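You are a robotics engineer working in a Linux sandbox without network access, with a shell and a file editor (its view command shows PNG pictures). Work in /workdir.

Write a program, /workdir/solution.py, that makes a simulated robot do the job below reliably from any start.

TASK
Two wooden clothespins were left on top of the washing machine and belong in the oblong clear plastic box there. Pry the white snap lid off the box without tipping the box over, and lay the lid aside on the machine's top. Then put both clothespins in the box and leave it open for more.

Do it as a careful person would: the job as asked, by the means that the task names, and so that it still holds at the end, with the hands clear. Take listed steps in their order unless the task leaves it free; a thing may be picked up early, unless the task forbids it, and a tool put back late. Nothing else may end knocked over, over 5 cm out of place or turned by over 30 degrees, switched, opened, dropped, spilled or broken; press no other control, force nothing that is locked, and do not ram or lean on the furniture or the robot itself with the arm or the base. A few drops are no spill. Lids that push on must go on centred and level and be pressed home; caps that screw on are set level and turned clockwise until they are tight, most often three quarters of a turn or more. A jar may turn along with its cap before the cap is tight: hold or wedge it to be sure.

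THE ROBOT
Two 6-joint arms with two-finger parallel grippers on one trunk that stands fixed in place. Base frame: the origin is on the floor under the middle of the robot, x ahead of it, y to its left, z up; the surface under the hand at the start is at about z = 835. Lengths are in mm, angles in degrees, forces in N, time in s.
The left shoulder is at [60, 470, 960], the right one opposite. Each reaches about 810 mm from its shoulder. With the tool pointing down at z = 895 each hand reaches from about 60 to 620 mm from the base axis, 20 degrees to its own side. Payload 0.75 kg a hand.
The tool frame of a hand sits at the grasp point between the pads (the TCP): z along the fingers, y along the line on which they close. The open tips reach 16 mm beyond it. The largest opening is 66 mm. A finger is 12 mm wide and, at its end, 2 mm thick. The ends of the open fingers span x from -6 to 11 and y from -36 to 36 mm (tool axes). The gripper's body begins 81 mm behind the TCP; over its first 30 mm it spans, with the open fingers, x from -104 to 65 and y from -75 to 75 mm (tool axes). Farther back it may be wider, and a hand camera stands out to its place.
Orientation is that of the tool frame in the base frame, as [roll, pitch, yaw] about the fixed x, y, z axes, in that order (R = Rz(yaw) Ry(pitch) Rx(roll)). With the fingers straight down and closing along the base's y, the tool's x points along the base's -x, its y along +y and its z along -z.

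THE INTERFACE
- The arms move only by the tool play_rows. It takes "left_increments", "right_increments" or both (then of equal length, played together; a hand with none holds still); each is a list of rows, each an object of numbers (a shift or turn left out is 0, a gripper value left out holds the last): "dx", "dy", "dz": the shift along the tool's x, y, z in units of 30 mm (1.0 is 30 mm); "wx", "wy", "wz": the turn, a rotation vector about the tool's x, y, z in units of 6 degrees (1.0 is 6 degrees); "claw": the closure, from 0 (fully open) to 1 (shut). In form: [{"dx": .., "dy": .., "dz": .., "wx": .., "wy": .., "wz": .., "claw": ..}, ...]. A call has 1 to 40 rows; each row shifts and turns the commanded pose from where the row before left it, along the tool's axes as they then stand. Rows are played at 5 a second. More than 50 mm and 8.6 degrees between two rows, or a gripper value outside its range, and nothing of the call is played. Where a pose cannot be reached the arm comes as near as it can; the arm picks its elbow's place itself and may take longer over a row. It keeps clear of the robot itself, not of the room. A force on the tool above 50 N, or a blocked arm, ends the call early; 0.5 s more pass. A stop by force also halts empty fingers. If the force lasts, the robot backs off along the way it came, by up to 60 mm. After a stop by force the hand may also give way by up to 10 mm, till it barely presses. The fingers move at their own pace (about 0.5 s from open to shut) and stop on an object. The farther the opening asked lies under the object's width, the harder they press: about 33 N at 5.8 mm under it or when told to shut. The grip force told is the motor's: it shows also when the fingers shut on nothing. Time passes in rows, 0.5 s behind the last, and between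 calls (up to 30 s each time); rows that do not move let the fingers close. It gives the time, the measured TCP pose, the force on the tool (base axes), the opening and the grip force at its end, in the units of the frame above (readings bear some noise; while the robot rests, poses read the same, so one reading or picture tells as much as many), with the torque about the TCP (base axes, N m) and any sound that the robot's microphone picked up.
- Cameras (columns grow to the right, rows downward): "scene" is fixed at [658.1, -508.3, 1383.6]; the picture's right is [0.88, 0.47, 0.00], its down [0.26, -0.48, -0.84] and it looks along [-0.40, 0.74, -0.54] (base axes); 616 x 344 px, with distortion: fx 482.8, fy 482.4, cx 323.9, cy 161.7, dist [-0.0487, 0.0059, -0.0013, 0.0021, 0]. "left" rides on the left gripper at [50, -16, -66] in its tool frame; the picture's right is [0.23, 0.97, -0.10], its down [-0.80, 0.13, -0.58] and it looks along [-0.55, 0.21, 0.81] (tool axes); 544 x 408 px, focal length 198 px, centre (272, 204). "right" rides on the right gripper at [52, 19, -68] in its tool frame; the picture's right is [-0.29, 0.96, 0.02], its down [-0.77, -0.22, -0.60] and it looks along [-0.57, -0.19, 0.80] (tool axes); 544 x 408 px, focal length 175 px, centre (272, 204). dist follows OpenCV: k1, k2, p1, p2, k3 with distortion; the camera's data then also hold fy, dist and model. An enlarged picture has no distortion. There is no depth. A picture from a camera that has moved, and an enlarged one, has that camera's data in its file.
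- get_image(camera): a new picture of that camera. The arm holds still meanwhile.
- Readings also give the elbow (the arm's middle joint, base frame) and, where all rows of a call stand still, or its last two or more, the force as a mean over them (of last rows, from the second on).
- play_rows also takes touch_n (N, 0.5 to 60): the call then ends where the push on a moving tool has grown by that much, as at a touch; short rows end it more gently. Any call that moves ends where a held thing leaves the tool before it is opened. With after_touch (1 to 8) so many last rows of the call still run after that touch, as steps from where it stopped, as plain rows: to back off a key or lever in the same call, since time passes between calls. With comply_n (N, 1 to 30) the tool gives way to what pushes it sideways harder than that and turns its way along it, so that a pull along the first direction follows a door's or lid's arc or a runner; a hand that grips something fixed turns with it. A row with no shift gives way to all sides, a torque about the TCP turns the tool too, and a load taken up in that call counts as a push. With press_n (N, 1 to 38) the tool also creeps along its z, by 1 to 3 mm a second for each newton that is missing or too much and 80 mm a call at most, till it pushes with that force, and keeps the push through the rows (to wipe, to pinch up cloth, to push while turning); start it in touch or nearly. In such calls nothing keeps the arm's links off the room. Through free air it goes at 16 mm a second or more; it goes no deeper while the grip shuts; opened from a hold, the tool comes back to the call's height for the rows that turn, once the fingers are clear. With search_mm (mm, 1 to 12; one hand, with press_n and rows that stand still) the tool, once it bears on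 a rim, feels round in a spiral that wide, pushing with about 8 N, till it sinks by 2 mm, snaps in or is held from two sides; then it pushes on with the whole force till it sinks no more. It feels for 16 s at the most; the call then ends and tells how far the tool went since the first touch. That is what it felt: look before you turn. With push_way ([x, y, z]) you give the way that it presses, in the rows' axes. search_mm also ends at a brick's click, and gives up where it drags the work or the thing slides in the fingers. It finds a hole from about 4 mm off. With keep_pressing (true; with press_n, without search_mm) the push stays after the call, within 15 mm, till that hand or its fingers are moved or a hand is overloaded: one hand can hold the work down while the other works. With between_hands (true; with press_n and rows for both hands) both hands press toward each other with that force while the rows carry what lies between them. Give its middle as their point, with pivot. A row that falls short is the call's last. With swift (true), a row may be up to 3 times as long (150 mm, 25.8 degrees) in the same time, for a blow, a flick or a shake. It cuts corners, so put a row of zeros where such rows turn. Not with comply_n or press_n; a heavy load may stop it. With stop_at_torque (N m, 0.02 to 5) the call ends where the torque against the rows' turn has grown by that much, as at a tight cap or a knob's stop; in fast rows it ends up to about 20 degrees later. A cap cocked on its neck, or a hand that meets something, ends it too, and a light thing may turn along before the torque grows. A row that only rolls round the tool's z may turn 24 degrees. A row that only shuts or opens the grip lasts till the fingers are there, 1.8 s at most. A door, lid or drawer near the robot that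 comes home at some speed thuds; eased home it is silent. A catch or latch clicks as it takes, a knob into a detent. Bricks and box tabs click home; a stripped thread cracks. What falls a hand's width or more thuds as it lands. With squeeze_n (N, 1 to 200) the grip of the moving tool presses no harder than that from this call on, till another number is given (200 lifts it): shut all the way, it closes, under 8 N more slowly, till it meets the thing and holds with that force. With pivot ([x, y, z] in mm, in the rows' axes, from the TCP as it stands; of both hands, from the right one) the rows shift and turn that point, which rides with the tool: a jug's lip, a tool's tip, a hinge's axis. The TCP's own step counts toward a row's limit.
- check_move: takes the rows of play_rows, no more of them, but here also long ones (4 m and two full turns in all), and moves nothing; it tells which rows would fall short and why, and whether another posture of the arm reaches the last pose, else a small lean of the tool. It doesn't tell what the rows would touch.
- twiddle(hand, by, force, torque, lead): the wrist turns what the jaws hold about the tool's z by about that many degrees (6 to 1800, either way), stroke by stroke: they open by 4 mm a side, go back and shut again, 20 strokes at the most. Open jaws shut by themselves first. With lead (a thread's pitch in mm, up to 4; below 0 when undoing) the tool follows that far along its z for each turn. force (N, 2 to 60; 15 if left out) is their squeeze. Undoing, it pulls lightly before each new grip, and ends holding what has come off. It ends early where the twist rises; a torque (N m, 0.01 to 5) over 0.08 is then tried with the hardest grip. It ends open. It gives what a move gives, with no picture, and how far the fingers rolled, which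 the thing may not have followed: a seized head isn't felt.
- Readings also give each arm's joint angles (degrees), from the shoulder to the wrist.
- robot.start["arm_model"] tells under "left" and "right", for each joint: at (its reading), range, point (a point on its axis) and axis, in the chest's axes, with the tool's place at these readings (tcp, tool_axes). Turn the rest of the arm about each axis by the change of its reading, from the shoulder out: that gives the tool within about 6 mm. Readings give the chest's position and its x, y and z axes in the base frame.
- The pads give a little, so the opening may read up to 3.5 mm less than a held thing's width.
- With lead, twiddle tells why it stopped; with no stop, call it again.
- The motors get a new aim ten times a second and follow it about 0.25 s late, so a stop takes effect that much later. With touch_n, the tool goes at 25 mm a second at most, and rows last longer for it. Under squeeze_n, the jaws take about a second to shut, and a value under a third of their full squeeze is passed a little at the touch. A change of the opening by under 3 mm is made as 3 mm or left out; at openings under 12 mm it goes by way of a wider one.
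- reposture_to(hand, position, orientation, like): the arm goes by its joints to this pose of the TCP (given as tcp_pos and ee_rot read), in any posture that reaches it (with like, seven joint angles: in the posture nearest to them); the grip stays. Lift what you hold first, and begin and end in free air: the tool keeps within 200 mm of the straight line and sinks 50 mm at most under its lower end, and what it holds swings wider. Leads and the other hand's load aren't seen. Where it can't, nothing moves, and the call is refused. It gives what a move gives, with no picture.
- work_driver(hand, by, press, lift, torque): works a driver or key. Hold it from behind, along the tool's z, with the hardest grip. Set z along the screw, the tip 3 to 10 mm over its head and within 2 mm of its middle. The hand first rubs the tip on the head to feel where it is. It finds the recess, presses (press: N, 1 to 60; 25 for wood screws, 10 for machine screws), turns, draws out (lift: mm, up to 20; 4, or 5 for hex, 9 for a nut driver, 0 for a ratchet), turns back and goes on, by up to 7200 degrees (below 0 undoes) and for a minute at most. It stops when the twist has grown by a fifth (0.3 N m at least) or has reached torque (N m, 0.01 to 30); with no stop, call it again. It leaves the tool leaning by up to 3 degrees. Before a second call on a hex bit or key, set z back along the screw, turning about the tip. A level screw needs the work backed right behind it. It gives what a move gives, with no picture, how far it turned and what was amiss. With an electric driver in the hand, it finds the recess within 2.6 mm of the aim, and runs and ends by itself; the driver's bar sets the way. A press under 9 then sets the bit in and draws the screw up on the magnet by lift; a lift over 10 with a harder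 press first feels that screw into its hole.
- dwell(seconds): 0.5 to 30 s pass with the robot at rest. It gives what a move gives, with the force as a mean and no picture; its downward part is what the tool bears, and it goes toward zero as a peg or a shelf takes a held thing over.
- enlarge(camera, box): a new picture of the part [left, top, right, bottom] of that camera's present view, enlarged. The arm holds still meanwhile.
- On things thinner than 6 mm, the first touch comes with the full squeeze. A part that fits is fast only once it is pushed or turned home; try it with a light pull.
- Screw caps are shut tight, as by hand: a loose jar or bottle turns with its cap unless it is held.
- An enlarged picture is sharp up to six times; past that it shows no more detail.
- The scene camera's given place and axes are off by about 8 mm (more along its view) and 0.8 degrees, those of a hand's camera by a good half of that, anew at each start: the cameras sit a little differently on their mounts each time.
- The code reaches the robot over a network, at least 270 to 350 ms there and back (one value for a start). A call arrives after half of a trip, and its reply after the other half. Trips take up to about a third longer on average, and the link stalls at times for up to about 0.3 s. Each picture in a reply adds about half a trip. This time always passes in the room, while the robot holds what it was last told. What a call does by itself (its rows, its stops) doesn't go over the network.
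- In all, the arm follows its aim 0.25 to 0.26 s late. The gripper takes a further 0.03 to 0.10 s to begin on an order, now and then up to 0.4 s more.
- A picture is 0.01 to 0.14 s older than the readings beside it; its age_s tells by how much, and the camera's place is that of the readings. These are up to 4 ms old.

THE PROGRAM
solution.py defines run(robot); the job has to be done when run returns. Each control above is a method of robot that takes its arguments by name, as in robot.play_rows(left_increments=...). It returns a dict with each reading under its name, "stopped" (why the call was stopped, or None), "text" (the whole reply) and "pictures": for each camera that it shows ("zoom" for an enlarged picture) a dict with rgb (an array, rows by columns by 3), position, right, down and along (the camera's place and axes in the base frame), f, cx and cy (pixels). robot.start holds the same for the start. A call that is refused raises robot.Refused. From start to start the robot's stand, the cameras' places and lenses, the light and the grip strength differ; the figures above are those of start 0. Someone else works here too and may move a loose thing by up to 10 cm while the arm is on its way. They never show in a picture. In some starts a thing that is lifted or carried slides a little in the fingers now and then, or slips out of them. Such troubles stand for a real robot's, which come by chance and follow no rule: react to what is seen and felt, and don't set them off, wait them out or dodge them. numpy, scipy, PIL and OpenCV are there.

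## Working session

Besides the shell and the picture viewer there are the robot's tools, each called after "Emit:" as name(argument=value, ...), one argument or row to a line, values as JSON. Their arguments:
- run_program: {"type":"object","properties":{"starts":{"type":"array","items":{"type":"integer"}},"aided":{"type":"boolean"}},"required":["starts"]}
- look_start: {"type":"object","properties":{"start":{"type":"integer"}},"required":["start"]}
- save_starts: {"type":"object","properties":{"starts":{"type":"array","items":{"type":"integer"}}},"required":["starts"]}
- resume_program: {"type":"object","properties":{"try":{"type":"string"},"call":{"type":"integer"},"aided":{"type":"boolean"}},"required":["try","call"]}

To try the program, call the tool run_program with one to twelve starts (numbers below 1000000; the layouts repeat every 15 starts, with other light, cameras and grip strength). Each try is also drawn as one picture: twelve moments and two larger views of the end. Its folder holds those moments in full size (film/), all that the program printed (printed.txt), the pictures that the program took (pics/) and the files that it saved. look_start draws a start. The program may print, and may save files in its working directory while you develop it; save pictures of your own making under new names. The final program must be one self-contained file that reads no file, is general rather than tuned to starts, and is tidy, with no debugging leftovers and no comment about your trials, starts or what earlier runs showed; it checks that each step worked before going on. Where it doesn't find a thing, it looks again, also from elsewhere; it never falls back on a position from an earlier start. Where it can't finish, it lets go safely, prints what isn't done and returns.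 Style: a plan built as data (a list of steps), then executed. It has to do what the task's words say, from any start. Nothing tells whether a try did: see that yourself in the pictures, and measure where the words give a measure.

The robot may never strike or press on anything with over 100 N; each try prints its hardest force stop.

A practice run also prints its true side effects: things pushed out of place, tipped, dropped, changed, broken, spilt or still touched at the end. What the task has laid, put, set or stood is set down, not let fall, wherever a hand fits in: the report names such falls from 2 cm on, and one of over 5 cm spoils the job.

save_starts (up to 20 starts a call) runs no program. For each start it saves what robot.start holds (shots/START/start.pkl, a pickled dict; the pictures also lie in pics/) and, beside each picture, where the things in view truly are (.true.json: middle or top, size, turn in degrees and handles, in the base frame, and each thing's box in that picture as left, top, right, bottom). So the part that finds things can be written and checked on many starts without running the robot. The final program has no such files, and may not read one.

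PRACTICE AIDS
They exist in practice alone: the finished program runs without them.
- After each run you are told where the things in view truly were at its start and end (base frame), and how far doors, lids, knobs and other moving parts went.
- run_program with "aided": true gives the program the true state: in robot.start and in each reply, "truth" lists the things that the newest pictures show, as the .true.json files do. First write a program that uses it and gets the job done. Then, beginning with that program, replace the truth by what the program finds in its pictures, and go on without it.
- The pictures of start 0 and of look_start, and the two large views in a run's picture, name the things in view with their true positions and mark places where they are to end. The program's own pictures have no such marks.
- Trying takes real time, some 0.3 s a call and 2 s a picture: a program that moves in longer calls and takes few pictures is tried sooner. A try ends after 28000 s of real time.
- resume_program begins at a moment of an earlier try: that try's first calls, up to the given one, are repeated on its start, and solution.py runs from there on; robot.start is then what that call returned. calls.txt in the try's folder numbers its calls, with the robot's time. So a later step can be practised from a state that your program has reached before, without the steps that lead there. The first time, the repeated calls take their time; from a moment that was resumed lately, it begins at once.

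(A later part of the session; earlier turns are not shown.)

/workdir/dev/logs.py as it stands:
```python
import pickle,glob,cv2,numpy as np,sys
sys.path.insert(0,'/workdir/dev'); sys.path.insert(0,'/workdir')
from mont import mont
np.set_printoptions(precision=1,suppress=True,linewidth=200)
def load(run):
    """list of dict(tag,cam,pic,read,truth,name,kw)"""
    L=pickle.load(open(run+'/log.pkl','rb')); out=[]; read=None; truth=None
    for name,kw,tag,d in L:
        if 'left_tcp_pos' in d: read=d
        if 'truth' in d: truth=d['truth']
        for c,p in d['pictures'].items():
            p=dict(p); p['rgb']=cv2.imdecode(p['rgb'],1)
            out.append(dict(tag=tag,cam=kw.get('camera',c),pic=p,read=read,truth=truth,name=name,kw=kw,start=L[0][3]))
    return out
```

```bash
cd /workdir && cat src/c_shapes.py src/d_camera.py src/e_planner.py
```

```text
# ---------------------------------------------------------------- the things

def ring(length, width, radius, height):
    """A level rectangle with round corners."""
    angles = np.radians(np.add.outer([0, 90, 180, 270], np.linspace(0, 90, 6)))
    corners = np.array([[1, 1], [-1, 1], [-1, -1], [1, -1]]) * (length / 2 - radius, width / 2 - radius)
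    flat = corners[:, None] + radius * np.stack([np.cos(angles), np.sin(angles)], -1)
    return np.c_[flat.reshape(-1, 2), np.full(24, height)]


def moved(shape, by):
    return [replace(part, points=part.points + by) for part in shape]


def scaled(shape, scale):
    return [replace(part, points=part.points * scale) for part in shape]


# The box's frame: x along it, toward the robot's left, and z up from the middle of its foot.
TAB_FACE, TAB_FOOT, TAB_TOP, TAB_WIDTH = 81.3, 40.0, 60.4, 47.2
FLOOR, RIM = 4.0, 58.0
TABS = [Part(np.array([[end * TAB_FACE, side * TAB_WIDTH / 2, z] for side in (1, -1) for z in (TAB_FOOT, TAB_TOP)]),
             weight=2.0, dark=True, facing=np.array([end, 0.0, 0.0])) for end in (1, -1)]
LID = TABS + [Part(np.vstack([ring(162.5, 93, 28.3, 49), ring(162.5, 93, 28.3, 63.2), ring(148.5, 79, 21.3, 65)]))]
BODY = np.vstack([ring(134.5, 63.5, 18, 0), ring(141, 70, 21.3, 4.6), ring(145, 79.7, 22.6, 52)])
SHUT_BOX = LID + [Part(BODY, weight=0.7)]
OPEN_BOX = [Part(np.vstack([ring(155, 86, 26, 52), ring(155, 86, 26, RIM)]), dark=True), Part(BODY, weight=0.7, dark=True)]
BOX_FOOT = [replace(OPEN_BOX[0], weight=0.1), Part(BODY, dark=True)]

# A pin's frame: x along it and z up, from its middle.
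PIN_LENGTH, PIN_RADIUS = 100.0, 6.5

FINGER = np.array([[-1.4, -0.2, 16], [8.2, -0.2, 16], [8.2, 1.3, 16], [-31.8, 8, -70], [21.5, 30.5, -50]])


def fingers(gap):
    """The fingers as their own camera sees them, in the tool frame."""
    return [Part((FINGER + (0, gap / 2, 0)) * (1, side, 1), dark=True) for side in (1, -1)]


def spot_pins(view, middle, reach, cell=2.0):
    """Wooden bars of a pin's size on the level of middle and within reach of it: (pose, match), best first."""
    steps = np.arange(-reach - 70, reach + 70, cell)
    places = middle + grid(steps, steps)
    wood, clutter = view.sample(view.wood, places), view.sample(1 - view.pale, places, unseen=0.4)
    near = np.stack(np.meshgrid(*[np.arange(-70, 70.1, cell)] * 2), -1)
    yaws, matches = np.arange(0, 180, 5), []
    for yaw in yaws:
        along, across = np.abs(near @ heading(yaw)[:2]), near @ heading(yaw + 90)[:2]
        bar = (along < PIN_LENGTH / 2) * np.clip(PIN_RADIUS + 1 - np.abs(across), 0, 3)
        flank = (along < 68) & (across > 0) & (across < 26) & ((along > 60) | (across > 14))
        beside = [cv2.filter2D(clutter, -1, side / flank.sum()) for side in (flank, flank[::-1, ::-1])]
        matches.append(cv2.filter2D(wood, -1, bar / bar.sum()) - 1.5 * np.maximum(*beside))
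    best = np.max(matches, axis=0) * (np.abs(places - middle).max(-1) <= reach)
    found = []
    while best.max() > 0.3:
        place = np.unravel_index(best.argmax(), best.shape)
        pose = level_pose(places[place], yaws[np.argmax([match[place] for match in matches])])
        found.append((pose, float(best[place])))
        best[(np.abs(pose.local(places)) < (85, 22, 1)).all(-1)] = 0
    return found


def trace_pin(view, pin):
    """The pose, set onto the middle line and the rear end of the wood under it, and that wood's length."""
    xs, ys = np.arange(-95, 96), np.arange(-14, 15)
    for _ in range(3):
        wood = view.sample(view.wood, pin.at(grid(xs, ys)))
        widths = wood.sum(0)
        pieces, _ = ndimage.label(ndimage.binary_closing(widths > 4, iterations=2))
        piece = pieces == 1 + np.bincount(pieces[np.abs(xs) < 40], minlength=2)[1:].argmax()
        if piece.sum() < 20:
            break
        middles = (ys @ wood / np.maximum(widths, 1))[piece]
        usual = np.abs(widths[piece] - np.median(widths[piece])) < 4
        slope, aside = np.polyfit(xs[piece], middles, 1, w=usual + 0.1)
        rear = xs[piece][0]
        eye = pin.local(view.camera.p) - (rear, 0, 0)
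        ahead = rear + 0.7 * PIN_RADIUS * abs(eye[0]) / eye[2] + PIN_LENGTH / 2
        if view.read(view.hidden, view.pixels(pin.at([rear - 3, aside + slope * rear, 0]))):
            ahead = min(ahead, 0.0)
        pin = pin @ level_pose([ahead, aside + slope * ahead, 0], np.degrees(np.arctan(slope)))
    return pin, int(piece.sum())


class Camera:
    """One of the robot's cameras; arm is the one that it rides on, if any."""

    def __init__(self, rig, name, arm=None):
        self.robot, self.name, self.arm = rig.robot, name, arm
        self.wide = View(rig.start["pictures"][name])
        self.mount = arm.pose.inverse() @ self.wide.camera if arm else None
        self.error = Pose(np.zeros(3), np.eye(3))       # its true place, in the frame of its given one
        self.calibrated = False

    def look(self, points, margin=0.0, hide_fingers=True):
        """An enlarged picture that takes in the points and so many mm around them."""
        if self.arm:
            self.wide.camera = self.arm.pose @ self.mount @ self.error
        size = self.wide.size
        around = np.vstack([points + margin * way for way in np.vstack([np.eye(3), -np.eye(3)])])
        pixels = np.clip(self.wide.pixels(around), 0, size)
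        half = size / 2 * np.clip((np.ptp(pixels, axis=0) / size).max(), 0.25, 1.0)
        middle = np.clip((pixels.min(0) + pixels.max(0)) / 2, half, size - half)
        box = [int(round(value)) for value in (*(middle - half), *(middle + half))]
        view = View(self.robot.enlarge(camera=self.name, box=box)["pictures"]["zoom"])
        if self.arm:
            tool = view.camera @ self.mount.inverse()
            view.camera = view.camera @ self.error
            for finger in fingers(self.arm.gap) if hide_fingers else []:
                view.hide(tool.at(finger.points))
        return view

    def find(self, shape, guess, doubt, tries=100, behind=()):
        """Look for a shape near the guess; behind lists the corners of things that cover it."""
        points = guess.at(np.vstack([part.points for part in shape]))
        view = self.look(points, margin=min(doubt.level, 120))
        for corners in behind:
            view.hide(corners)
        pose, match = locate(view, shape, guess, doubt, tries)
        return Sighting(pose, match * min(outline(view, shape, pose).seen / 0.45, 1.0), view)

    def calibrate(self):
        """Find the camera's true place on its hand from where it sees the fingers."""
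        self.error = Pose(np.zeros(3), np.eye(3))
        shape = fingers(self.arm.gap)
        tips = self.arm.pose.at([finger.points[0] for finger in shape])
        view = self.look(tips, margin=30, hide_fingers=False)
        tool = view.camera @ self.mount.inverse()
        seen, match = locate(view, shape, tool, Doubt(12, 12, 0.7, 0.7))
        self.calibrated = match > 0.6
        if self.calibrated:
            self.error = view.camera.inverse() @ tool @ seen.inverse() @ view.camera


@dataclass(frozen=True)
class Sighting:
    pose: Pose
    match: float
    view: View


# ---------------------------------------------------------------- how to take a pin and put it in

def block(*layers):
    """Corners of a part of the hand, from layers (x from, x to, half width, z)."""
    return np.array([[x, side * y, z] for *span, y, z in layers for x in span for side in (1, -1)], float)


HAND = [block((-2, 9, 10, 16), (-25, 22, 41, -50), (-35, 25, 43, -81)),         # fingers
        block((35, 66, 35, -60), (35, 70, 35, -100)),                           # camera
        block((-35, 35, 75, -81), (-35, 35, 75, -130)),                         # rail
        block((-104, -35, 25, -81), (-104, -35, 25, -115))]                     # bracket
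HAND_FACES = [ConvexHull(corners).equations for corners in HAND]


def traced(loop, count=80):
    """Points evenly spread along a closed line."""
    loop = np.vstack([loop, loop[:1]])
    way = np.r_[0, np.cumsum(np.linalg.norm(np.diff(loop, axis=0), axis=1))]
    return np.column_stack([np.interp(np.linspace(0, way[-1], count), way, axis) for axis in loop.T])


RIM_POINTS = np.vstack([traced(ring(141, 72, 20, RIM)), traced(ring(155, 86, 26, RIM)), traced(ring(148, 80, 24, 35))])
LID_POINTS = traced(ring(162, 93, 28, 63))
PIN_POINTS = np.linspace([-50, 0, PIN_RADIUS], [50, 0, PIN_RADIUS], 15)


def clearance(tool, points):
    """How far the points are from a hand at that pose."""
    local = tool.local(points)
    return min((local @ faces[:, :3].T + faces[:, 3]).max(1).min() for faces in HAND_FACES)


def strain(arm, tool, room):
    """The cost of a pose that leaves the hand so little room or stretches the arm."""
    return max(12 - room, 0) + max(4 - room, 0) + max(14 - arm.chain.slack(tool), 0) ** 2 / 6


@dataclass(frozen=True)
class Choice:
    cost: float
    tool: Pose                          # in the frame of the pin or the box


def cheapest(arm, frame, choices):
    for choice in sorted(choices, key=lambda choice: choice.cost)[:5]:
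        if choice.cost < HOPELESS and arm.chain.reaches(frame @ choice.tool, slack=2):
            return choice
    return Choice(np.inf, None)


HOPELESS = 40.0


@dataclass(frozen=True)
class Grip:
    """A way to hold a pin: near the end that points back to the arm, which leans over from there."""
    arm: Arm
    dip: float
    offset: float

    @property
    def tool(self):
        return tool_pose([-self.offset, 0, -4], 0, self.dip)

    def pick(self, pin, obstacles):
        """How to come down on a lying pin; the hand may lean sideways."""
        choices, table = [], pin.p[2] - PIN_RADIUS
        side = np.sign(pin.R[:, 1] @ (pin.p - self.arm.chain.shoulder))
        for lean in (0, 8, 15, 21, 27, 33):
            tool = self.tool.turned([side * lean, 0, 0], np.zeros(3))
            room = min(clearance(pin @ tool, obstacles), (pin @ tool).at(np.vstack(HAND[1:]))[:, 2].min() - table)
            choices.append(Choice(strain(self.arm, pin @ tool, room) + (lean / 9) ** 2, tool))
        return cheapest(self.arm, pin, choices)

    def place(self, box, scale):
        """How to lay the pin in the box, far end first; the fingers are too wide to reach the floor."""
        choices, rest, tool = [], FLOOR + PIN_RADIUS, self.tool
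        for slope, lean, back in itertools.product((9, 13, 17, 21), (0, 8, 16, 24), (-12, -4, 4, 12)):
            rise = np.sin(np.radians(slope))
            drop = PIN_LENGTH / 2 * rise
            depth = RIM * scale - rest - drop - self.offset * rise
            middle = np.array([back * self.arm.sign, -1.3 * depth * np.tan(np.radians(lean)), rest + drop])
            pin = Pose(middle, turn([-lean, 0, 0]) @ turn(UP * 90 * (1 + self.arm.sign)) @ turn([0, slope, 0]))
            cost = strain(self.arm, box @ pin @ tool, clearance(pin @ tool, RIM_POINTS * scale))
            choices.append(Choice(cost + 0.9 * (drop - 8) + 0.05 * lean + 0.1 * abs(back), pin @ tool))
        return cheapest(self.arm, box, choices)


def facing_away(pin, arm):
    """The pin's pose with its x pointing away from the arm's shoulder."""
    return pin if pin.R[:, 0] @ (pin.p - arm.chain.shoulder) > 0 else pin.turned(UP * 180, pin.p)
```

```bash
cd /workdir && cat src/f_job.py
```

```text
# ---------------------------------------------------------------- the job

WORK_AREA = level_pose([450, -30, 845], 90), Doubt(200, 25, 35, 0.7)
LEVER_TIP = np.array([8.2, 33.0, 16.0])         # the corner of the lower finger that pries
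STROKES = [("roll", 8), ("roll", 12), ("pitch", 12), ("roll", 16), ("pitch", 17), ("roll", 20), ("pitch", 21)]
HOLD_HEIGHT = 36.0
PIN_GAP = 28.0
PAD_GIVE = 1.7


class Job:
    """The steps of the job and what they have found out."""

    def __init__(self, robot):
        self.rig = Rig(robot)
        self.left, self.right = self.arms = self.rig.arms
        self.scene = Camera(self.rig, "scene")
        self.eye = {arm: Camera(self.rig, arm.side, arm) for arm in self.arms}
        self.scale = 1.0                # of the things, against their shapes
        self.box = self.lid = self.spot = self.pin = self.grip = None
        self.seen = {}                  # the box as each hand sees it
        self.table = {}                 # the height at which each hand reads the machine's top
        self.sizes = []
        self.other_pins = []
        self.false_pins = []
        self.put_back = {}              # for a hand that carries something: its way to set that down
        self.wood_in_box = 0.0

    # ------------------------------------------------------------ shared moves and looks

    def shape(self, shape):
        return scaled(shape, self.scale)

    def hold(self, back=0.0, up=0.0, dip=39.0):
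        """The right hand at the lid's right tab, in the box's frame."""
        return tool_pose([-76 * self.scale - back, 0, HOLD_HEIGHT * self.scale + up], 0, dip)

    def lever(self, back=0.0, up=0.0, dip=17.0, yaw=12.0):
        """The left hand with its lower finger under the lid's left tab, in the box's frame."""
        return tool_pose([72 * self.scale + back, 3, 31.5 * self.scale + up], 180 + yaw, dip, -90, LEVER_TIP)

    def raised(self, pose, height):
        """The pose with the fingertips at least so high over the machine."""
        return pose.shifted(UP * max(self.box.p[2] + height - pose.at(TIP)[2], 0.0))

    def park(self, *arms):
        """Draw the hands out and up, and take them to their own sides."""
        ways = {}
        for arm in arms or self.arms:
            pose, place = arm.pose, tool_pose([230, 250 * arm.sign, 1060], 0, 90)
            if np.linalg.norm(pose.p - place.p) < 25:
                continue
            ways[arm] = [place]
            if self.box and pose.p[2] < self.box.p[2] + 140:
                if pose.R[2, 2] > -0.7:
                    pose = pose.shifted(-35 * unit(pose.R[:, 2] * (1, 1, 0)))
                ways[arm] = [pose, self.raised(pose, 140), place]
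        if ways:
            self.rig.move(ways)

    def let_go(self):
        """Set down what the hands carry, open them and take them clear."""
        for arm in self.arms:
            arm.push = np.zeros(3)
        for arm in self.arms:
            way = self.put_back.pop(arm, None)
            with suppress(Setback):
                if way and arm.gap > 6:
                    self.rig.move({arm: way}, step=8, free=False)
            with suppress(Setback):
                self.rig.grip(arm, arm.gap + 10)
        for arm in self.arms * 2:
            with suppress(Setback):
                self.park(arm)

    def cameras(self):
        """The scene camera, then the hands' cameras from several places over the machine."""
        self.park()
        yield self.scene
        for x, y in ((360, 70), (420, 170)):
            for arm, other in (self.arms, self.arms[::-1]):
                self.park(other)
                self.rig.move({arm: tool_pose([x, y * arm.sign, 1040], 0, 85)})
                self.rig.grip(arm, FULL_GAP)
                yield self.eye[arm]

    def sight(self, arm, shape, guess, doubt, tries=100, behind=()):
        sighting = self.eye[arm].find(shape, guess, doubt, tries, behind)
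        if sighting.match < 0.4:
            raise Setback(f"the {arm.side} hand's camera does not see it where it was")
        return sighting

    # ------------------------------------------------------------ the lid

    @property
    def lid_is_loose(self):
        sounds = re.findall("pop|snap", " ".join(self.rig.heard))
        return sounds[-1:] == ["pop"]

    def prepare_hands(self):
        for arm, eye in self.eye.items():
            if arm.gap < FULL_GAP - 3:
                self.rig.grip(arm, FULL_GAP)
            if not eye.calibrated:
                eye.calibrate()

    def find_box(self):
        for camera in itertools.chain([self.scene], self.cameras()):
            sighting = camera.find(self.shape(SHUT_BOX), *WORK_AREA, tries=700)
            if sighting.match > 0.45:
                self.box, self.overview = levelled(sighting.pose), sighting
                return
        raise Setback("no camera shows the box")

    def choose_spot(self):
        """A free place for the lid, close by on the right hand's side; in the box's frame."""
        view, box = self.overview.view, self.overview.pose
        foot = np.stack([*np.meshgrid(np.arange(-105, 100, 5), np.arange(-65, 66, 5)), np.zeros((27, 41))], -1)

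        def cost(spot):
            taken = view.sample(1 - view.pale, box.at(foot + spot), unseen=0.1).mean()
            slack = self.right.chain.slack(self.box @ self.hold(up=-35).shifted(spot))
            return 4000 * taken + 5 * max(20 - slack, 0) + np.linalg.norm(spot - (-60, -100, 0))

        behind = [(x, -122, 0) for x in range(-160, 1, 20)]
        beside = [(-190, y, 0) for y in range(-100, 1, 20)]
        in_front = [(x, 122, 0) for x in range(-120, 1, 40)]
        self.spot = min(np.array(behind + beside + in_front, float), key=cost)

    def close_in(self):
        """Bring the hands up to the box's ends; the way they go gives the size of what they see."""
        left, right, shape = self.left, self.right, self.shape(SHUT_BOX)
        self.rig.move({right: self.box @ self.hold(85, 115), left: self.box @ self.lever(85, 90, 21, 0)})
        self.prepare_hands()
        far = {arm: self.sight(arm, shape, self.box, Doubt(35, 35, 8, 5), 200) for arm in self.arms}
        if np.linalg.norm(far[left].pose.p - far[right].pose.p) > 65:
            raise Setback("the hands see the box in different places")
        self.rig.move({right: far[right].pose @ self.hold(32, 6), left: far[left].pose @ self.lever(35, 8, 21, 0)},
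                      step=15)
        near = {arm: self.sight(arm, shape, far[arm].pose, Doubt(15, 15, 1.5, 1)) for arm in self.arms}
        self.sizes = []
        for arm in self.arms:
            way = near[arm].view.camera.p - far[arm].view.camera.p
            tabs = [sighting.pose.at([arm.sign * TAB_FACE, 0, 50]) for sighting in (far[arm], near[arm])]
            self.sizes.append(self.scale * np.linalg.norm(way) / np.linalg.norm(way - (tabs[1] - tabs[0])))
        before, self.scale = self.scale, np.median([*self.sizes, self.scale])
        for arm, sighting in near.items():
            eye = sighting.view.camera.p
            self.seen[arm] = Pose(eye + (sighting.pose.p - eye) * self.scale / before, sighting.pose.R)
            self.table.setdefault(arm, self.seen[arm].at([100 * arm.sign, 0, 0])[2])
        ends = [box.at([100 * arm.sign, 0, 0]) for arm, box in self.seen.items()]
        self.box = Pose(np.mean(ends, axis=0), self.box.R)

    def check_tab_held(self):
        if abs(self.right.gap + PAD_GIVE - TAB_WIDTH * self.scale) > 5.5:
            raise Setback("the fingers do not hold the tab")

    def hold_tab(self):
        box = self.seen[self.right]
        self.rig.move({self.right: [box @ self.hold(15), box @ self.hold()]}, step=5, free=False)
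        width = self.rig.grip(self.right, 0) + PAD_GIVE
        self.check_tab_held()
        self.scale = np.median([*self.sizes, width / TAB_WIDTH])
        self.seen[self.right] = self.right.goal @ self.hold().inverse()

    def pry(self):
        """Lever under the left tab, harder each time, while the right hand pushes back."""
        left, right, move = self.left, self.right, self.rig.move
        steady, box = right.goal, self.seen[left]
        for stroke, force in STROKES:
            if self.lid_is_loose:
                return
            move({left: box @ self.lever(30, 5)}, step=12)
            box = self.seen[left] = self.sight(left, self.shape(SHUT_BOX), box, Doubt(15, 10, 5, 3)).pose
            dip = 15 if stroke == "roll" else 11
            hooked, seated = box @ self.lever(3, 15, dip), box @ self.lever(-1, 13, dip)
            move({left: [box @ self.lever(18, 1), box @ self.lever(3, 1)]}, step=5, free=False)
            move({left: hooked}, step=3, free=False)
            left.push, right.push = -force * self.box.R[:, 0], force * self.box.R[:, 0]
            move({left: seated, right: steady}, step=4, free=False)
            if not self.lid_is_loose:
                rolled = seated.turned(-22 * box.R[:, 0], seated.at(LEVER_TIP))
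                move({left: rolled if stroke == "roll" else box @ self.lever(-1, 13, dip + 14)}, step=8, free=False)
            left.push = right.push = np.zeros(3)
            move({left: [hooked, box @ self.lever(4, 1), box @ self.lever(30, 1)], right: steady}, step=8, free=False)
            self.check_tab_held()
        if not self.lid_is_loose:
            raise Setback("the lid did not pop")

    def lift_lid(self):
        """Raise the far end first, so that the fingertips come out from under the box's rim.
        If the box comes along, set it down and take the tab less deeply."""
        left, right, box = self.left, self.right, self.seen[self.left]
        tipped = self.hold().turned([0, -9, 0], np.array([-76, 0, 42]) * self.scale)
        for _ in range(3):
            seat = right.goal
            self.seen[right] = seat @ self.hold().inverse()
            way = [self.seen[right] @ pose for pose in (tipped, tipped.shifted([-6, 0, 12]), self.hold(8, 32, 35))]
            self.put_back[right] = way[::-1] + [seat]
            self.rig.move({right: way, left: box @ self.lever(70, 35)}, step=5, free=False)
            self.check_tab_held()
            view = self.eye[left].look(box.at(block((-85, 85, 50, 0), (-85, 85, 50, 140))), margin=10)
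            if self.box_stands(view, box):
                self.lid_slope = self.slope_of_lid(view, box)
                return
            self.rig.move({right: self.put_back.pop(right)}, step=5, free=False)
            self.rig.grip(right, right.gap + 10)
            self.rig.move({right: self.seen[right] @ self.hold(3.5, 1)}, step=5, free=False)
            self.rig.grip(right, 0)
            self.check_tab_held()
        raise Setback("the box does not stay behind")

    def box_stands(self, view, box):
        """Whether the foot of the box's left end is still seen down on the machine."""
        body, match = locate(view, self.shape(BOX_FOOT), box.shifted(UP * 12), Doubt(15, 22, 5, 6), 250)
        eye, foot = box.local([view.camera.p, body.at([70, 0, 0])])
        self.hangs = eye[2] + (foot[2] - eye[2]) * (70 - eye[0]) / (foot[0] - eye[0])
        return match > 0.3 and self.hangs < 18

    def slope_of_lid(self, view, box):
        """How steeply the lifted lid rises from the hand that holds it."""
        tab = np.array([-TAB_FACE, 0, 45]) * self.scale
        guess = box @ Pose(tab + (-8, 0, 32), turn([0, -10, 0]))
        lid, match = locate(view, moved(self.shape(LID), -tab), guess, Doubt(8, 6, 5, 14), 250)
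        return np.degrees(np.arcsin(lid.R[:, 0] @ box.R[:, 2])) if match > 0.35 else 12.0

    def lay_lid_aside(self):
        """Carry the lid to its place and set it down, far end first."""
        right, spot = self.right, self.box.R @ self.spot * self.scale
        box, dip = self.seen[right].shifted(spot), np.clip(39 + self.lid_slope, 42, 65)
        down = box @ self.hold(0, -HOLD_HEIGHT * self.scale - 3, dip)
        self.put_back[right] = way = [right.goal.shifted(spot), down]
        self.rig.move({right: way[0]}, step=12)
        self.check_tab_held()
        self.rig.move({right: down}, step=6, free=False)
        self.check_tab_held()
        self.rig.grip(right, FULL_GAP)
        del self.put_back[right]
        self.rig.move({right: box @ self.hold(30, -15, dip + 4)}, step=10, free=False)
        self.lid = self.box.shifted(spot - UP * TAB_FOOT * self.scale)

    def check_box_open(self):
        for camera in self.cameras():
            box = camera.find(self.shape(OPEN_BOX), self.box, Doubt(35, 20, 10, 1 + 3 * bool(camera.arm)), 200)
            lid = camera.find(self.shape(LID), self.lid, Doubt(35, 20, 15, 1 + 3 * bool(camera.arm)), 200)
            if box.match > 0.35:
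                return
        raise Setback("no camera shows the open box")

    # ------------------------------------------------------------ the pins

    def loose_pins(self, camera):
        """The pins that a camera sees outside the box, surest first."""
        middle = self.box.at([60, -60, PIN_RADIUS])
        found = []
        for pin, match in spot_pins(camera.look(middle + ring(440, 560, 100, 0)), middle, 290):
            distance = np.linalg.norm(pin.p - self.box.p)
            inside = np.all(np.abs(self.box.local(pin.p)[:2]) < (75, 45))
            known_false = any(np.linalg.norm(pin.p - place) < 25 for place in self.false_pins)
            merit = match - 0.003 * max(distance - 260, 0) - 0.3 * known_false
            if merit > 0.42 and not inside:
                found.append((merit, pin))
        return [pin for _, pin in sorted(found, key=lambda entry: -entry[0])]

    def find_pin(self):
        for camera in self.cameras():
            pins = sorted(self.loose_pins(camera)[:2], key=lambda pin: pin.p[0])
            if pins:
                self.pin, *self.other_pins = pins
                return
        raise Setback("no camera shows a clothespin outside the box")

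    @property
    def obstacles(self):
        return np.vstack([self.box.at(RIM_POINTS * self.scale), self.lid.at(LID_POINTS * self.scale),
                          *(pin.at(PIN_POINTS) for pin in self.other_pins)])

    def choose_grip(self):
        def cost(grip):
            picking = grip.pick(facing_away(self.pin, grip.arm), self.obstacles).cost
            return picking + (grip.place(self.box, self.scale).cost if picking < np.inf else 0)

        grips = [Grip(*values) for values in itertools.product(self.arms, (88, 80, 72, 64, 57, 52, 48, 44), (30, 16))]
        self.grip = min(grips, key=cost)
        if cost(self.grip) == np.inf:
            self.false_pins.append(self.pin.p)
            raise Setback("neither hand reaches it")
        self.pin = facing_away(self.pin, self.grip.arm)

    def sight_pin(self, guess, reach):
        """The pin as the hand over it sees it."""
        view = self.eye[self.grip.arm].look(guess.at(PIN_POINTS), margin=reach + 15)
        found = [(match + abs(pin.R[:, 0] @ guess.R[:, 0]), pin) for pin, match in spot_pins(view, guess.p, reach)]
        merit, pin = max(found, key=lambda entry: entry[0], default=(0, None))
        if merit > 1.3:
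            pin, length = trace_pin(view, pin if pin.R[:, 0] @ guess.R[:, 0] > 0 else pin.turned(UP * 180, pin.p))
            if 60 < length < 170:
                return pin
        self.false_pins.append(self.pin.p)
        raise Setback("the hand's camera does not see it where it was")

    def touch_down(self, arm, tool):
        """Lower the fingertips until the machine's top stops them. Gives the pose there."""
        self.rig.move({arm: [tool.shifted(UP * 20), tool.shifted(UP * -3)]}, step=6, free=False)
        for _ in range(5):
            before = arm.pose.p[2]
            self.rig.move({arm: arm.goal.shifted(UP * -5)}, step=5, free=False)
            if before - arm.pose.p[2] < 2.5:
                return tool.shifted(UP * (arm.pose.p[2] - tool.p[2]))
        raise Setback("the fingertips do not meet the machine's top")

    def pick_pin(self):
        arm, move = self.grip.arm, self.rig.move
        self.park(*(other for other in self.arms if other is not arm))
        pin = self.pin.shifted(UP * (self.table[arm] + PIN_RADIUS - self.pin.p[2]))
        hover = pin @ self.grip.pick(self.pin, self.obstacles).tool.shifted([self.grip.dip - 88, 0, 75])
        move({arm: [hover.shifted(UP * 55), hover]})
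        self.rig.grip(arm, FULL_GAP)
        pin = self.sight_pin(pin, 50)
        tool = self.grip.pick(pin, self.obstacles + pin.p - self.pin.p).tool
        if tool is None:
            raise Setback("the hand does not reach it")
        move({arm: pin @ tool.shifted([-5, 0, 36])}, step=12)
        pin = self.sight_pin(pin, 25)
        self.rig.grip(arm, PIN_GAP)
        down = self.touch_down(arm, pin @ tool)
        self.touched = down.p[2] - (pin @ tool).p[2]
        self.rig.grip(arm, 0)
        self.put_back[arm] = [down.shifted(UP * 100), down]
        self.check_pin_held()
        move({arm: [down.shifted(UP * 10), down.shifted(UP * 90)]}, step=12, free=False)
        self.check_pin_held()

    def check_pin_held(self):
        if not 5 < self.grip.arm.gap < 18:
            raise Setback("the fingers do not hold the clothespin")

    def stow_pin(self):
        arm, move, shape = self.grip.arm, self.rig.move, self.shape(OPEN_BOX)
        held = self.grip.tool.local(block((-60, 60, 10, -12), (-60, 60, 10, 12)))
        box, tool = self.box, self.grip.place(self.box, self.scale).tool
        for offset, doubt in (([25 * arm.sign, 0, 75], Doubt(35, 25, 10, 5)), ([0, 0, 42], Doubt(10, 10, 2, 1.5))):
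            move({arm: box @ tool.shifted(offset)}, step=14)
            self.check_pin_held()
            box = self.sight(arm, shape, box, doubt, 150, behind=[arm.pose.at(held)]).pose
            tool = self.grip.place(box, self.scale).tool or tool
        self.put_back[arm] = [box @ tool]
        move({arm: [box @ tool.shifted(UP * 30), box @ tool.shifted(UP * -2)]}, step=5, free=False)
        self.check_pin_held()
        self.rig.grip(arm, 2 * PIN_RADIUS + 8)
        del self.put_back[arm]
        move({arm: [box @ tool.shifted(UP * 45), box @ tool.shifted([15 * arm.sign, 0, 85])]}, step=10, free=False)
        self.seen[arm] = box

    def check_pin_in_box(self):
        arm = self.grip.arm
        floor = np.stack([*np.meshgrid(np.arange(-74, 75), np.arange(-38, 39)), np.full((77, 149), 10)], -1)
        floor = self.seen[arm].at(floor * self.scale)
        self.rig.grip(arm, FULL_GAP)
        view = self.eye[arm].look(floor.reshape(-1, 3)[::50], margin=25)
        before, self.wood_in_box = self.wood_in_box, view.sample(view.wood, floor).sum()
        if self.wood_in_box - before < 0.25 * PIN_LENGTH * 2 * PIN_RADIUS:
            raise Setback("the box shows no more wood than before")
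```

```bash
cd /workdir && cat src/g_plan.py; cat dev/mk.sh dev/o.sh dev/full.py dev/spy.py dev/fits.py dev/ed.py
```

```text
# ---------------------------------------------------------------- the plan

@dataclass(frozen=True)
class Step:
    goal: str                           # after a setback, the work on a goal begins anew
    text: str
    action: Callable[[Job], None]


LID_STEPS = [("get the hands and their cameras ready", Job.prepare_hands),
             ("find the box", Job.find_box),
             ("choose a free place for the lid", Job.choose_spot),
             ("bring the hands to the box's ends", Job.close_in),
             ("take hold of the lid's right tab", Job.hold_tab),
             ("pry the lid loose", Job.pry),
             ("lift the lid off", Job.lift_lid),
             ("lay the lid aside", Job.lay_lid_aside),
             ("see that the box is open", Job.check_box_open)]
PIN_STEPS = [("find a clothespin", Job.find_pin),
             ("choose a hand and a grip", Job.choose_grip),
             ("pick the clothespin up", Job.pick_pin),
             ("lay the clothespin in the box", Job.stow_pin),
             ("see the clothespin lie in the box", Job.check_pin_in_box)]
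PLAN = [*(Step("lid off and laid aside", *step) for step in LID_STEPS),
        *(Step("first clothespin in the box", *step) for step in PIN_STEPS),
        *(Step("second clothespin in the box", *step) for step in PIN_STEPS),
        Step("hands clear", "take the hands clear", Job.park)]
TRIES_PER_GOAL = 5


def run(robot):
    job, goals = Job(robot), [step.goal for step in PLAN]
    index, setbacks = 0, Counter()
    while index < len(PLAN):
        step = PLAN[index]
        try:
            step.action(job)
            index += 1
        except Setback as setback:
            print(f"Could not {step.text}: {setback}.")
            job.let_go()
            setbacks[step.goal] += 1
            if setbacks[step.goal] == TRIES_PER_GOAL:
                print("Not done: " + "; ".join(dict.fromkeys(goals[index:-1] or goals[-1:])) + ".")
                return
            index = goals.index(step.goal)
    print("Done: the lid lies beside the box and both clothespins are in it.")
cd /workdir; if [ "$1" = final ]; then cat src/[a-g]_*.py > solution.py; else cat src/[a-g]_*.py dev/spy.py dev/${1:-full}.py > solution.py; fi; python -c "import solution"
python dev/lint.py
for d in /workdir/runs/$1*; do echo "== $(basename $d)"; grep -v "find_pin.*\[\]  gap [0-9. ]*$\|prepare.*gap [0-9. ]*$" $d/out.txt | sed 's/ f[0-9]*\[\] */ /; s/  */ /g; s/gap 6[56].. 6[56]..//' | cut -c1-${2:-210}; done
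_run=run
def run(robot):
    global PLAN
    r=Spy(robot); out=open('out.txt','w'); jobs=[]
    def say(*a): print(*a,file=out,flush=True)
    def wrap(step):
        def act(job):
            r.tag=step.action.__name__; n=len(r.log); jobs.append(job); err=''
            try: step.action(job)
            except Setback as e: err='!! '+str(e)[:200]; raise
            finally:
                fits=[round(f['match'],2) for l in r.log[n:] for f in l[1].get('fits',[])]
                extra={'hold_tab':lambda:np.round([*job.sizes,job.scale],3).tolist(),'lift_lid':lambda:(round(job.hangs),round(job.lid_slope)),'pick_pin':lambda:round(job.touched,1),'choose_spot':lambda:job.spot,'check_pin_in_box':lambda:round(job.wood_in_box),
                  'choose_grip':lambda:f'{job.grip.arm.side} {job.grip.dip} {job.grip.offset} {job.grip.pick(job.pin,job.obstacles).cost:.0f} {job.grip.place(job.box,job.scale).cost:.0f}'}.get(r.tag,lambda:'')
                try: extra=extra()
                except Exception: extra=''
                say(f"#{n}-{len(r.log)-1} t{job.rig.readings['time']:.0f} {r.tag} f{r.n-len(fits)}{fits} {extra} gap {job.left.gap:.1f} {job.right.gap:.1f}",[l[3]['heard'] for l in r.log[n:] if l[3].get('heard')] or '',r.state('box','pin' if 'pin' in r.tag else 'lid') if r.tag in('hold_tab','pry','lift_lid','lay_lid_aside','pick_pin','stow_pin') else '',err)
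        return replace(step,action=act)
    PLAN=[wrap(s) for s in PLAN]
    try: _run(r)
    finally: r.save()


import pickle, time
np.set_printoptions(precision=1,suppress=True,linewidth=200)
class Spy:
    def __init__(s,robot):
        global SPY; SPY=s
        s.r=robot; s.start=robot.start; s.Refused=robot.Refused; s.log=[]; s.truth=None; s.tag=''; s.note('start',{},robot.start); s.n=0
    def note(s,name,kw,rep):
        if 'truth' in rep: s.truth=rep['truth']
        d={k:v for k,v in rep.items() if k not in('pictures','text')}
        d['pictures']={c:{k:(v if k!='rgb' else cv2.imencode('.png',v)[1]) for k,v in p.items()} for c,p in rep.get('pictures',{}).items()}
        s.log.append((name,{k:v for k,v in kw.items() if 'incr' not in k},s.tag,d))
    def save(s): pickle.dump(s.log,open('log.pkl','wb'))
    def __getattr__(s,name):
        def f(**kw):
            rep=getattr(s.r,name)(**kw); s.note(name,kw,rep); return rep
        return f
    def thing(s,name,k=0): return [t for t in s.truth if t['name']==name and 'centre' in t][k]
    def state(s,*names):
        return ' '.join(f"{t['name'][-3:]}{[int(v) for v in t['centre']]}y{t['yaw']:.0f}t{t['tilt']:.0f}".replace(' ','') for t in s.truth or [] if t['name'][-3:] in(names or('box','lid')) and 'centre' in t and 'yaw' in t)
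_trace=trace_pin
def trace_pin(view,pin0):
    pin,n=_trace(view,pin0); im=np.ascontiguousarray(view.rgb[:,:,::-1].astype(np.uint8))
    for p in view.pixels(pin.at(PIN_POINTS*(1,1,0))): cv2.circle(im,tuple(np.round(p).astype(int).tolist()),2,(255,0,0),-1)
    cv2.putText(im,f'{SPY.n} {SPY.tag} {n}',(5,im.shape[0]-8),0,0.6,(0,255,0),2); cv2.imwrite(f'fit{SPY.n:02d}.jpg',im); SPY.n+=1
    SPY.log[-1][1].setdefault('fits',[]).append(dict(camera=astuple(view.camera),guess=astuple(pin0),doubt=(1,1,1,1),pose=astuple(pin),match=n,hidden=cv2.imencode('.png',view.hidden)[1],tries=0,shape=[]))
    return pin,n
_locate=locate
def locate(view,shape,guess,doubt,tries=100):
    pose,m=_locate(view,shape,guess,doubt,tries)
    im=np.ascontiguousarray(view.rgb[:,:,::-1].astype(np.uint8))
    for p in outline(view,shape,pose).pixels: cv2.circle(im,tuple(np.round(p*16).astype(int).tolist()),12,(0,0,255),-1,cv2.LINE_AA,4)
    cv2.putText(im,f'{SPY.n} {SPY.tag} {m:.2f}',(5,im.shape[0]-8),0,0.6,(0,255,0),2); cv2.imwrite(f'fit{SPY.n:02d}.jpg',im); SPY.n+=1
    SPY.log[-1][1].setdefault('fits',[]).append(dict(camera=astuple(view.camera),guess=astuple(guess),doubt=astuple(doubt),pose=astuple(pose),match=m,hidden=cv2.imencode('.png',view.hidden)[1],tries=tries,shape=[astuple(p) for p in shape]))
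    return pose,m
from v0 import *
import glob
def fits(pattern,tags=None):
    """yield dict(run,n,tag,view,fit,x)"""
    for run in sorted(r for p in pattern.split() for r in glob.glob('/workdir/runs/'+p)):
        if not os.path.exists(run+'/log.pkl'): continue
        n=0
        for x in load(run):
            for f in x['kw'].get('fits',[]):
                n+=1
                if tags and x['tag'] not in tags: continue
                v=View(x['pic']); v.camera=Pose(*f['camera']); v.hidden=cv2.imdecode(f['hidden'],0)
                yield dict(run=run.split('/')[-1],n=n-1,tag=x['tag'],view=v,pose=Pose(*f['pose']),guess=Pose(*f['guess']),doubt=Doubt(*f['doubt']),match=f['match'],tries=f['tries'],shape=[Part(*p) for p in f['shape']],x=x,cam=x['cam'])
def sub(path,old,new):
    s=open(path).read(); assert s.count(old)==1,(path,s.count(old),old[:60]); open(path,'w').write(s.replace(old,new))
def between(path,a,b,new):
    s=open(path).read(); i=s.index(a); j=s.index(b,i) if b else len(s); open(path,'w').write(s[:i]+new+s[j:])
A,B,C,D,E,F,G=['/workdir/src/'+n+'.py' for n in('a_motion','b_vision','c_shapes','d_camera','e_planner','f_job','g_plan')]
```

```bash
cd /workdir && cat dev/v0.py; cat dev/ba.py; sh dev/o.sh 021; ls runs | tail -40
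```

```text
import sys; sys.path.insert(0,'/workdir/dev')
from logs import *
import time,json
for _f in('a_motion','b_vision','c_shapes'): exec(open(f'/workdir/src/{_f}.py').read())
def ring(length,width,radius,height):
    angles=np.radians(np.add.outer([0,90,180,270],np.linspace(0,90,6)))
    corners=np.array([[1,1],[-1,1],[-1,-1],[1,-1]])*(length/2-radius,width/2-radius)
    xy=corners[:,None]+radius*np.stack([np.cos(angles),np.sin(angles)],-1)
    return np.c_[xy.reshape(-1,2),np.full(24,height)]
def draw(view,shape,pose,im=None,col=(0,0,255),s=1):
    if im is None: im=cv2.resize(view.rgb[:,:,::-1].astype(np.uint8),None,fx=s,fy=s,interpolation=cv2.INTER_CUBIC)
    l=outline(view,shape,pose)
    for p in l.pixels: cv2.circle(im,tuple(np.round(((p+.5)*s-.5)*16).astype(int)),12,col,-1,cv2.LINE_AA,4)
    return im
def thing(T,name,k=0): return [t for t in T if t['name']==name and 'centre' in t][k]
def true_box(T):
    lid=thing(T,'lid'); b=thing(T,'food box'); s=(lid['size'][0]+b['size'][0]+lid['size'][1]+b['size'][1])/(162+155+93+86)
    c=(np.array(lid['centre'])+b['centre'])/2; c[2]=np.mean([b['foot_top_z'][0],b['centre'][2]-29*s,b['foot_top_z'][1]-58*s])
    return level_pose(c,b['yaw']),s
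def readpose(read,side): return Pose(np.array(read[side+'_tcp_pos'],float),Rotation.from_euler('xyz',read[side+'_ee_rot'],degrees=True).as_matrix())
import os
def shots():
    for k in sorted(map(int,os.listdir("/workdir/shots"))):
        st=pickle.load(open(f'/workdir/shots/{k}/start.pkl','rb')); T=[]
        for c in('scene','left','right'):
            t=json.load(open(f'/workdir/shots/{k}/pics/000_{c}.true.json')); t=t if isinstance(t,list) else t['things']
            T+=[x for x in t if not any(y['name']==x['name'] and y.get('centre')==x.get('centre') for y in T)]
        yield k,st,T
def fakezoom(p,box):
    h,w=p['rgb'].shape[:2]; l,t,r,b=box; z=w/(r-l); K=np.array([[p['f'],0,p['cx']-.5],[0,p.get('fy',p['f']),p['cy']-.5],[0,0,1]])
    q={k:v for k,v in p.items() if k not in('dist','fy')}; q['f']=p['f']*z; q['cx']=(p['cx']-l)*z; q['cy']=(p['cy']-t)*z
    m=cv2.initUndistortRectifyMap(K,np.array(p.get('dist',np.zeros(5))),None,np.array([[q['f'],0,q['cx']-.5],[0,q['f'],q['cy']-.5],[0,0,1]]),(w,h),cv2.CV_32FC1)
    q['rgb']=cv2.remap(p['rgb'],*m,cv2.INTER_CUBIC); return q
from scipy.sparse import lil_matrix
def targets(v,sh,pose,reach):
    # tag parts by tiny weight offsets
    sh2=[replace(p,weight=p.weight+(k+1)*1e-6 if p.weight>0 else 0) for k,p in enumerate(sh)]
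    l=outline(v,sh2,pose); o,c=edges_near(v,l,reach); ids=np.round((l.weights-np.round(l.weights,3))*1e6).astype(int)-1
    k=c>0.3
    return (l.pixels+l.normals*o[:,None])[k],ids[k],np.sqrt(c*l.weights)[k]
def sdist(v,part,pose,px):
    c=v.pixels(pose.at(part.points)); h=cv2.convexHull(c.astype(np.float32),returnPoints=False)[:,0]; c=c[np.r_[h,h[0]]]
    n=unit(np.diff(c,axis=0)[:,::-1]*(1,-1)); return (px@n.T-(n*c[:-1]).sum(1)).max(1)
def bundle(items,shapef,P,free,reaches,doubt,pw=0.3):
    """items: [view,pose,guess,scale]"""
    P=dict(P); P00=dict(P)
    for reach in reaches:
        T=[targets(v,shapef(P,s),p,reach) for v,p,g,s in items]; nf=len(free)
        def res(x):
            Q=dict(P); Q.update(zip(free,x[:nf])); out=[]
            for i,((v,p,g,s),(px,ids,w)) in enumerate(zip(items,T)):
                q=nudged(p,x[nf+6*i:nf+6*i+6]); sh=shapef(Q,s); r=np.zeros(len(px))
                for k in set(ids): r[ids==k]=sdist(v,sh[k],q,px[ids==k])
                c=0.35*reach; r=np.sign(r)*c*np.sqrt(np.log1p((r/c)**2))
                out+= [r*w,np.r_[q.p-g.p,turn_vector(q.R@g.R.T)]/doubt.sizes*3]
            return np.concatenate(out+[pw*(x[:nf]-[P00[k] for k in free])])
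        x0=np.r_[[P[k] for k in free],np.zeros(6*len(items))]; S=lil_matrix((len(res(x0)),len(x0)),dtype=int); S[:,:nf]=1; r0=0
        for i,t in enumerate(T): S[r0:r0+len(t[0])+6,nf+6*i:nf+6*i+6]=1; r0+=len(t[0])+6
        from scipy.optimize._numdiff import approx_derivative,group_columns
        x=x0; G=group_columns(S)
        for it in range(4):
            J=approx_derivative(res,x,method='2-point',abs_step=1e-2,sparsity=(S,G)); H=(J.T@J).toarray()
            x=x-0.8*np.linalg.solve(H+1e-3*np.diag(np.diag(H)),J.T@res(x))
        P.update(zip(free,map(float,x[:nf])))
        for i,it in enumerate(items): it[1]=nudged(it[1],x[nf+6*i:nf+6*i+6])
        print(reach,round(float(np.sqrt(np.mean(res(x)**2))),3),{k:round(P[k],1) for k in free})
    return P
== 021_start0
#3-3 t0 find_box f2[0.7]  
#4-3 t0 choose_spot [-100. -122. 0.]  
#4-9 t17 close_in f3[0.65, 0.67, 0.76, 0.7]  
#10-11 t23 hold_tab [1.039, 1.039, 1.039] gap 66.1 49.0 box[417,-7,877]y95t0 lid[417,-7,906]y95t0 
#12-18 t37 pry f7[0.72] gap 66.1 49.0 ['pop'] box[417,-8,877]y95t0 lid[417,-8,911]y95t4 
#19-20 t40 lift_lid f8[0.56, 0.79] (0, 9) gap 66.1 49.0 box[413,-8,877]y95t0 lid[417,-19,950]y95t8 
#21-24 t51 lay_lid_aside  box[413,-8,877]y95t0 lid[556,-89,865]y95t0 
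#25-28 t62 check_box_open f10[0.65, 0.8]  
#30-29 t62 choose_grip left 80 30 0 5  
#30-39 t84 pick_pin f12[108, 110] -2.2 gap 12.9 65.8 box[413,-8,877]y95t0 pin[438,170,942]y95t1 pin[534,173,854]y-161t0 
#40-46 t98 stow_pin f14[0.68, 0.65] gap 20.7 65.8 box[414,-9,877]y95t0 pin[416,-14,858]y95t0 pin[534,173,854]y-161t0 
#47-48 t99 check_pin_in_box 1361  
#51-50 t105 choose_grip left 80 30 0 5  
#51-60 t124 pick_pin f16[110, 114] -1.4 gap 12.9 65.8 box[414,-9,877]y95t0 pin[416,-14,858]y95t0 pin[535,173,934]y-161t1 
#61-67 t139 stow_pin f18[0.61, 0.66] gap 20.7 65.8 box[414,-9,877]y95t0 pin[418,-18,858]y95t0 pin[413,-19,871]y95t8 
#68-69 t140 check_pin_in_box 1759  
#70-70 t146 park  
== 021_start12
#3-3 t0 find_box f2[0.83]  
#4-3 t0 choose_spot [ -60. -122. 0.]  
#4-9 t16 close_in f3[0.66, 0.58, 0.78, 0.57]  
#10-11 t22 hold_tab [0.982, 0.99, 0.99] gap 66.0 46.7 box[481,-63,880]y93t0 lid[481,-63,908]y93t0 
#12-18 t36 pry f7[0.78] gap 66.0 46.7 ['pop'] box[482,-63,880]y93t0 lid[482,-63,913]y93t3 
#19-20 t39 lift_lid f8[0.52, 0.78] (-7, 7) gap 66.0 46.7 box[478,-63,880]y92t0 lid[480,-76,950]y93t7 
#21-24 t50 lay_lid_aside  box[478,-63,880]y92t0 lid[608,-114,869]y92t0 
#25-27 t58 check_box_open f10[0.7, 0.88]  
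#29-28 t58 choose_grip left 52 30 0 14  
#29-38 t83 pick_pin f12[98, 104] 6.7 gap 12.2 65.5 box[478,-63,880]y92t0 pin[507,109,946]y89t3 pin[605,119,858]y-166t0 
#39-42 t89 stow_pin f14[0.57, 0.54] gap 12.2 65.5 box[478,-63,880]y92t0 pin[493,-71,900]y93t16 pin[605,119,858]y-166t0 !! the left hand's camera does not see it where it was
#48-47 t108 choose_grip left 52 30 0 14 gap 22.3 65.5 
#48-57 t132 pick_pin f16[98, 103] 6.5 gap 12.2 65.5 box[483,-49,880]y91t0 pin[509,110,944]y88t3 pin[605,119,858]y-166t0 
#58-61 t137 stow_pin f18[0.67, 0.42] gap 12.2 65.5 box[483,-49,880]y91t0 pin[482,-27,914]y89t19 pin[605,119,858]y-166t0 !! the left hand's camera does not see it where it was
#67-66 t156 choose_grip left 52 30 0 14 gap 22.3 65.5 
#67-76 t179 pick_pin f20[97, 103] 6.1 gap 12.2 65.5 box[483,-48,880]y91t0 pin[513,109,940]y88t3 pin[605,119,858]y-166t0 
#77-83 t192 stow_pin f22[0.64, 0.6] gap 21.2 65.5 box[484,-45,880]y91t0 pin[487,-45,862]y92t0 pin[605,119,858]y-166t0 
#84-85 t194 check_pin_in_box 1247  
#88-87 t199 choose_grip left 57 30 1 15  
#88-96 t216 pick_pin f24[149, 147] 27.3 gap 21.2 65.5 box[484,-45,880]y91t0 pin[487,-45,862]y92t0 pin[605,123,858]y-164t0 !! a move ended early (stopped in row 1 (left hand): the force on the tool passed its li
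#101-100 t223 choose_grip left 52 30 1 14 gap 31.3 65.5 
#101-109 t241 pick_pin f26[150, 146] 29.3 gap 18.2 65.5 box[484,-45,880]y91t0 pin[487,-45,862]y92t0 pin[603,131,858]y-163t0 !! a move ended early (stopped in row 1 (left hand): the force on the tool passed its 
#114-113 t248 choose_grip left 57 30 0 15 gap 28.3 65.5 
#114-122 t266 pick_pin f28[150, 146] 27.2 gap 22.3 65.5 box[484,-45,880]y91t0 pin[487,-45,862]y92t0 pin[601,141,858]y-162t0 !! a move ended early (stopped in row 1 (left hand): the force on the tool passed its 
#127-126 t273 choose_grip left 52 30 0 14 gap 32.4 65.5 
#127-136 t294 pick_pin f30[150, 147] 29.1 gap 12.2 65.5 box[484,-45,880]y91t0 pin[487,-45,862]y92t0 pin[583,147,933]y-161t2 
#137-143 t310 stow_pin f32[0.62, 0.58] gap 21.2 65.5 box[486,-50,880]y91t0 pin[489,-52,862]y92t0 pin[490,-33,874]y93t0 
#144-145 t312 check_pin_in_box 2012  
#146-146 t318 park  
== 021_start3
#3-3 t0 find_box f2[0.73]  
#4-3 t0 choose_spot [-100. -122. 0.]  
#4-9 t16 close_in f3[0.73, 0.72, 0.8, 0.82]  
#10-11 t22 hold_tab [1.031, 1.009, 1.031] gap 66.0 48.0 box[431,-175,886]y84t0 lid[431,-175,914]y84t0 
#12-25 t48 pry f7[0.78, 0.79] gap 66.0 48.0 ['pop'] box[432,-176,885]y84t0 lid[432,-176,922]y83t6 
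#26-27 t52 lift_lid f9[0.53, 0.83] (-6, 5) gap 66.0 48.0 box[431,-175,885]y83t0 lid[432,-190,962]y84t10 
#28-31 t63 lay_lid_aside  box[431,-175,885]y83t0 lid[540,-289,874]y84t0 
#32-34 t71 check_box_open f11[0.67, 0.83]  
#36-35 t71 choose_grip right 88 30 3 7  
#36-46 t94 pick_pin f13[105, 106] -0.9 gap 66.0 12.4 box[431,-175,885]y83t0 pin[476,-21,941]y86t2 pin[584,-25,862]y179t0 
#47-53 t108 stow_pin f15[0.7, 0.62] gap 66.0 21.6 box[432,-174,885]y83t0 pin[435,-170,866]y85t0 pin[584,-25,862]y179t0 
#54-55 t110 check_pin_in_box 1312  
#58-57 t116 choose_grip right 64 16 1 9  
#58-67 t135 pick_pin f17[111, 112] 0.6 gap 66.0 12.6 box[432,-174,885]y83t0 pin[435,-170,866]y85t0 pin[571,-40,941]y180t9 
#68-74 t151 stow_pin f19[0.57, 0.62] gap 66.0 20.6 box[433,-170,885]y82t0 pin[436,-165,866]y84t0 pin[433,-179,880]y-98t5 
#75-76 t153 check_pin_in_box 1694  
#77-77 t159 park  
002_start0
002_start13
002_start5
003_start13
004_start10
004_start9
005_start13
006_start13
007_start13
008_start13
009_start13
010_start13
011_start13
012_start13
013_start0
013_start1
013_start2
013_start3
013_start4
013_start5
015_start0
015_start1
015_start3
016_start1
017_start1
018_start12
018_start2
018_start3
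018_start4
018_start7
018_start8
019_start0
019_start12
019_start3
020_start0
020_start12
020_start3
021_start0
021_start12
021_start3
```

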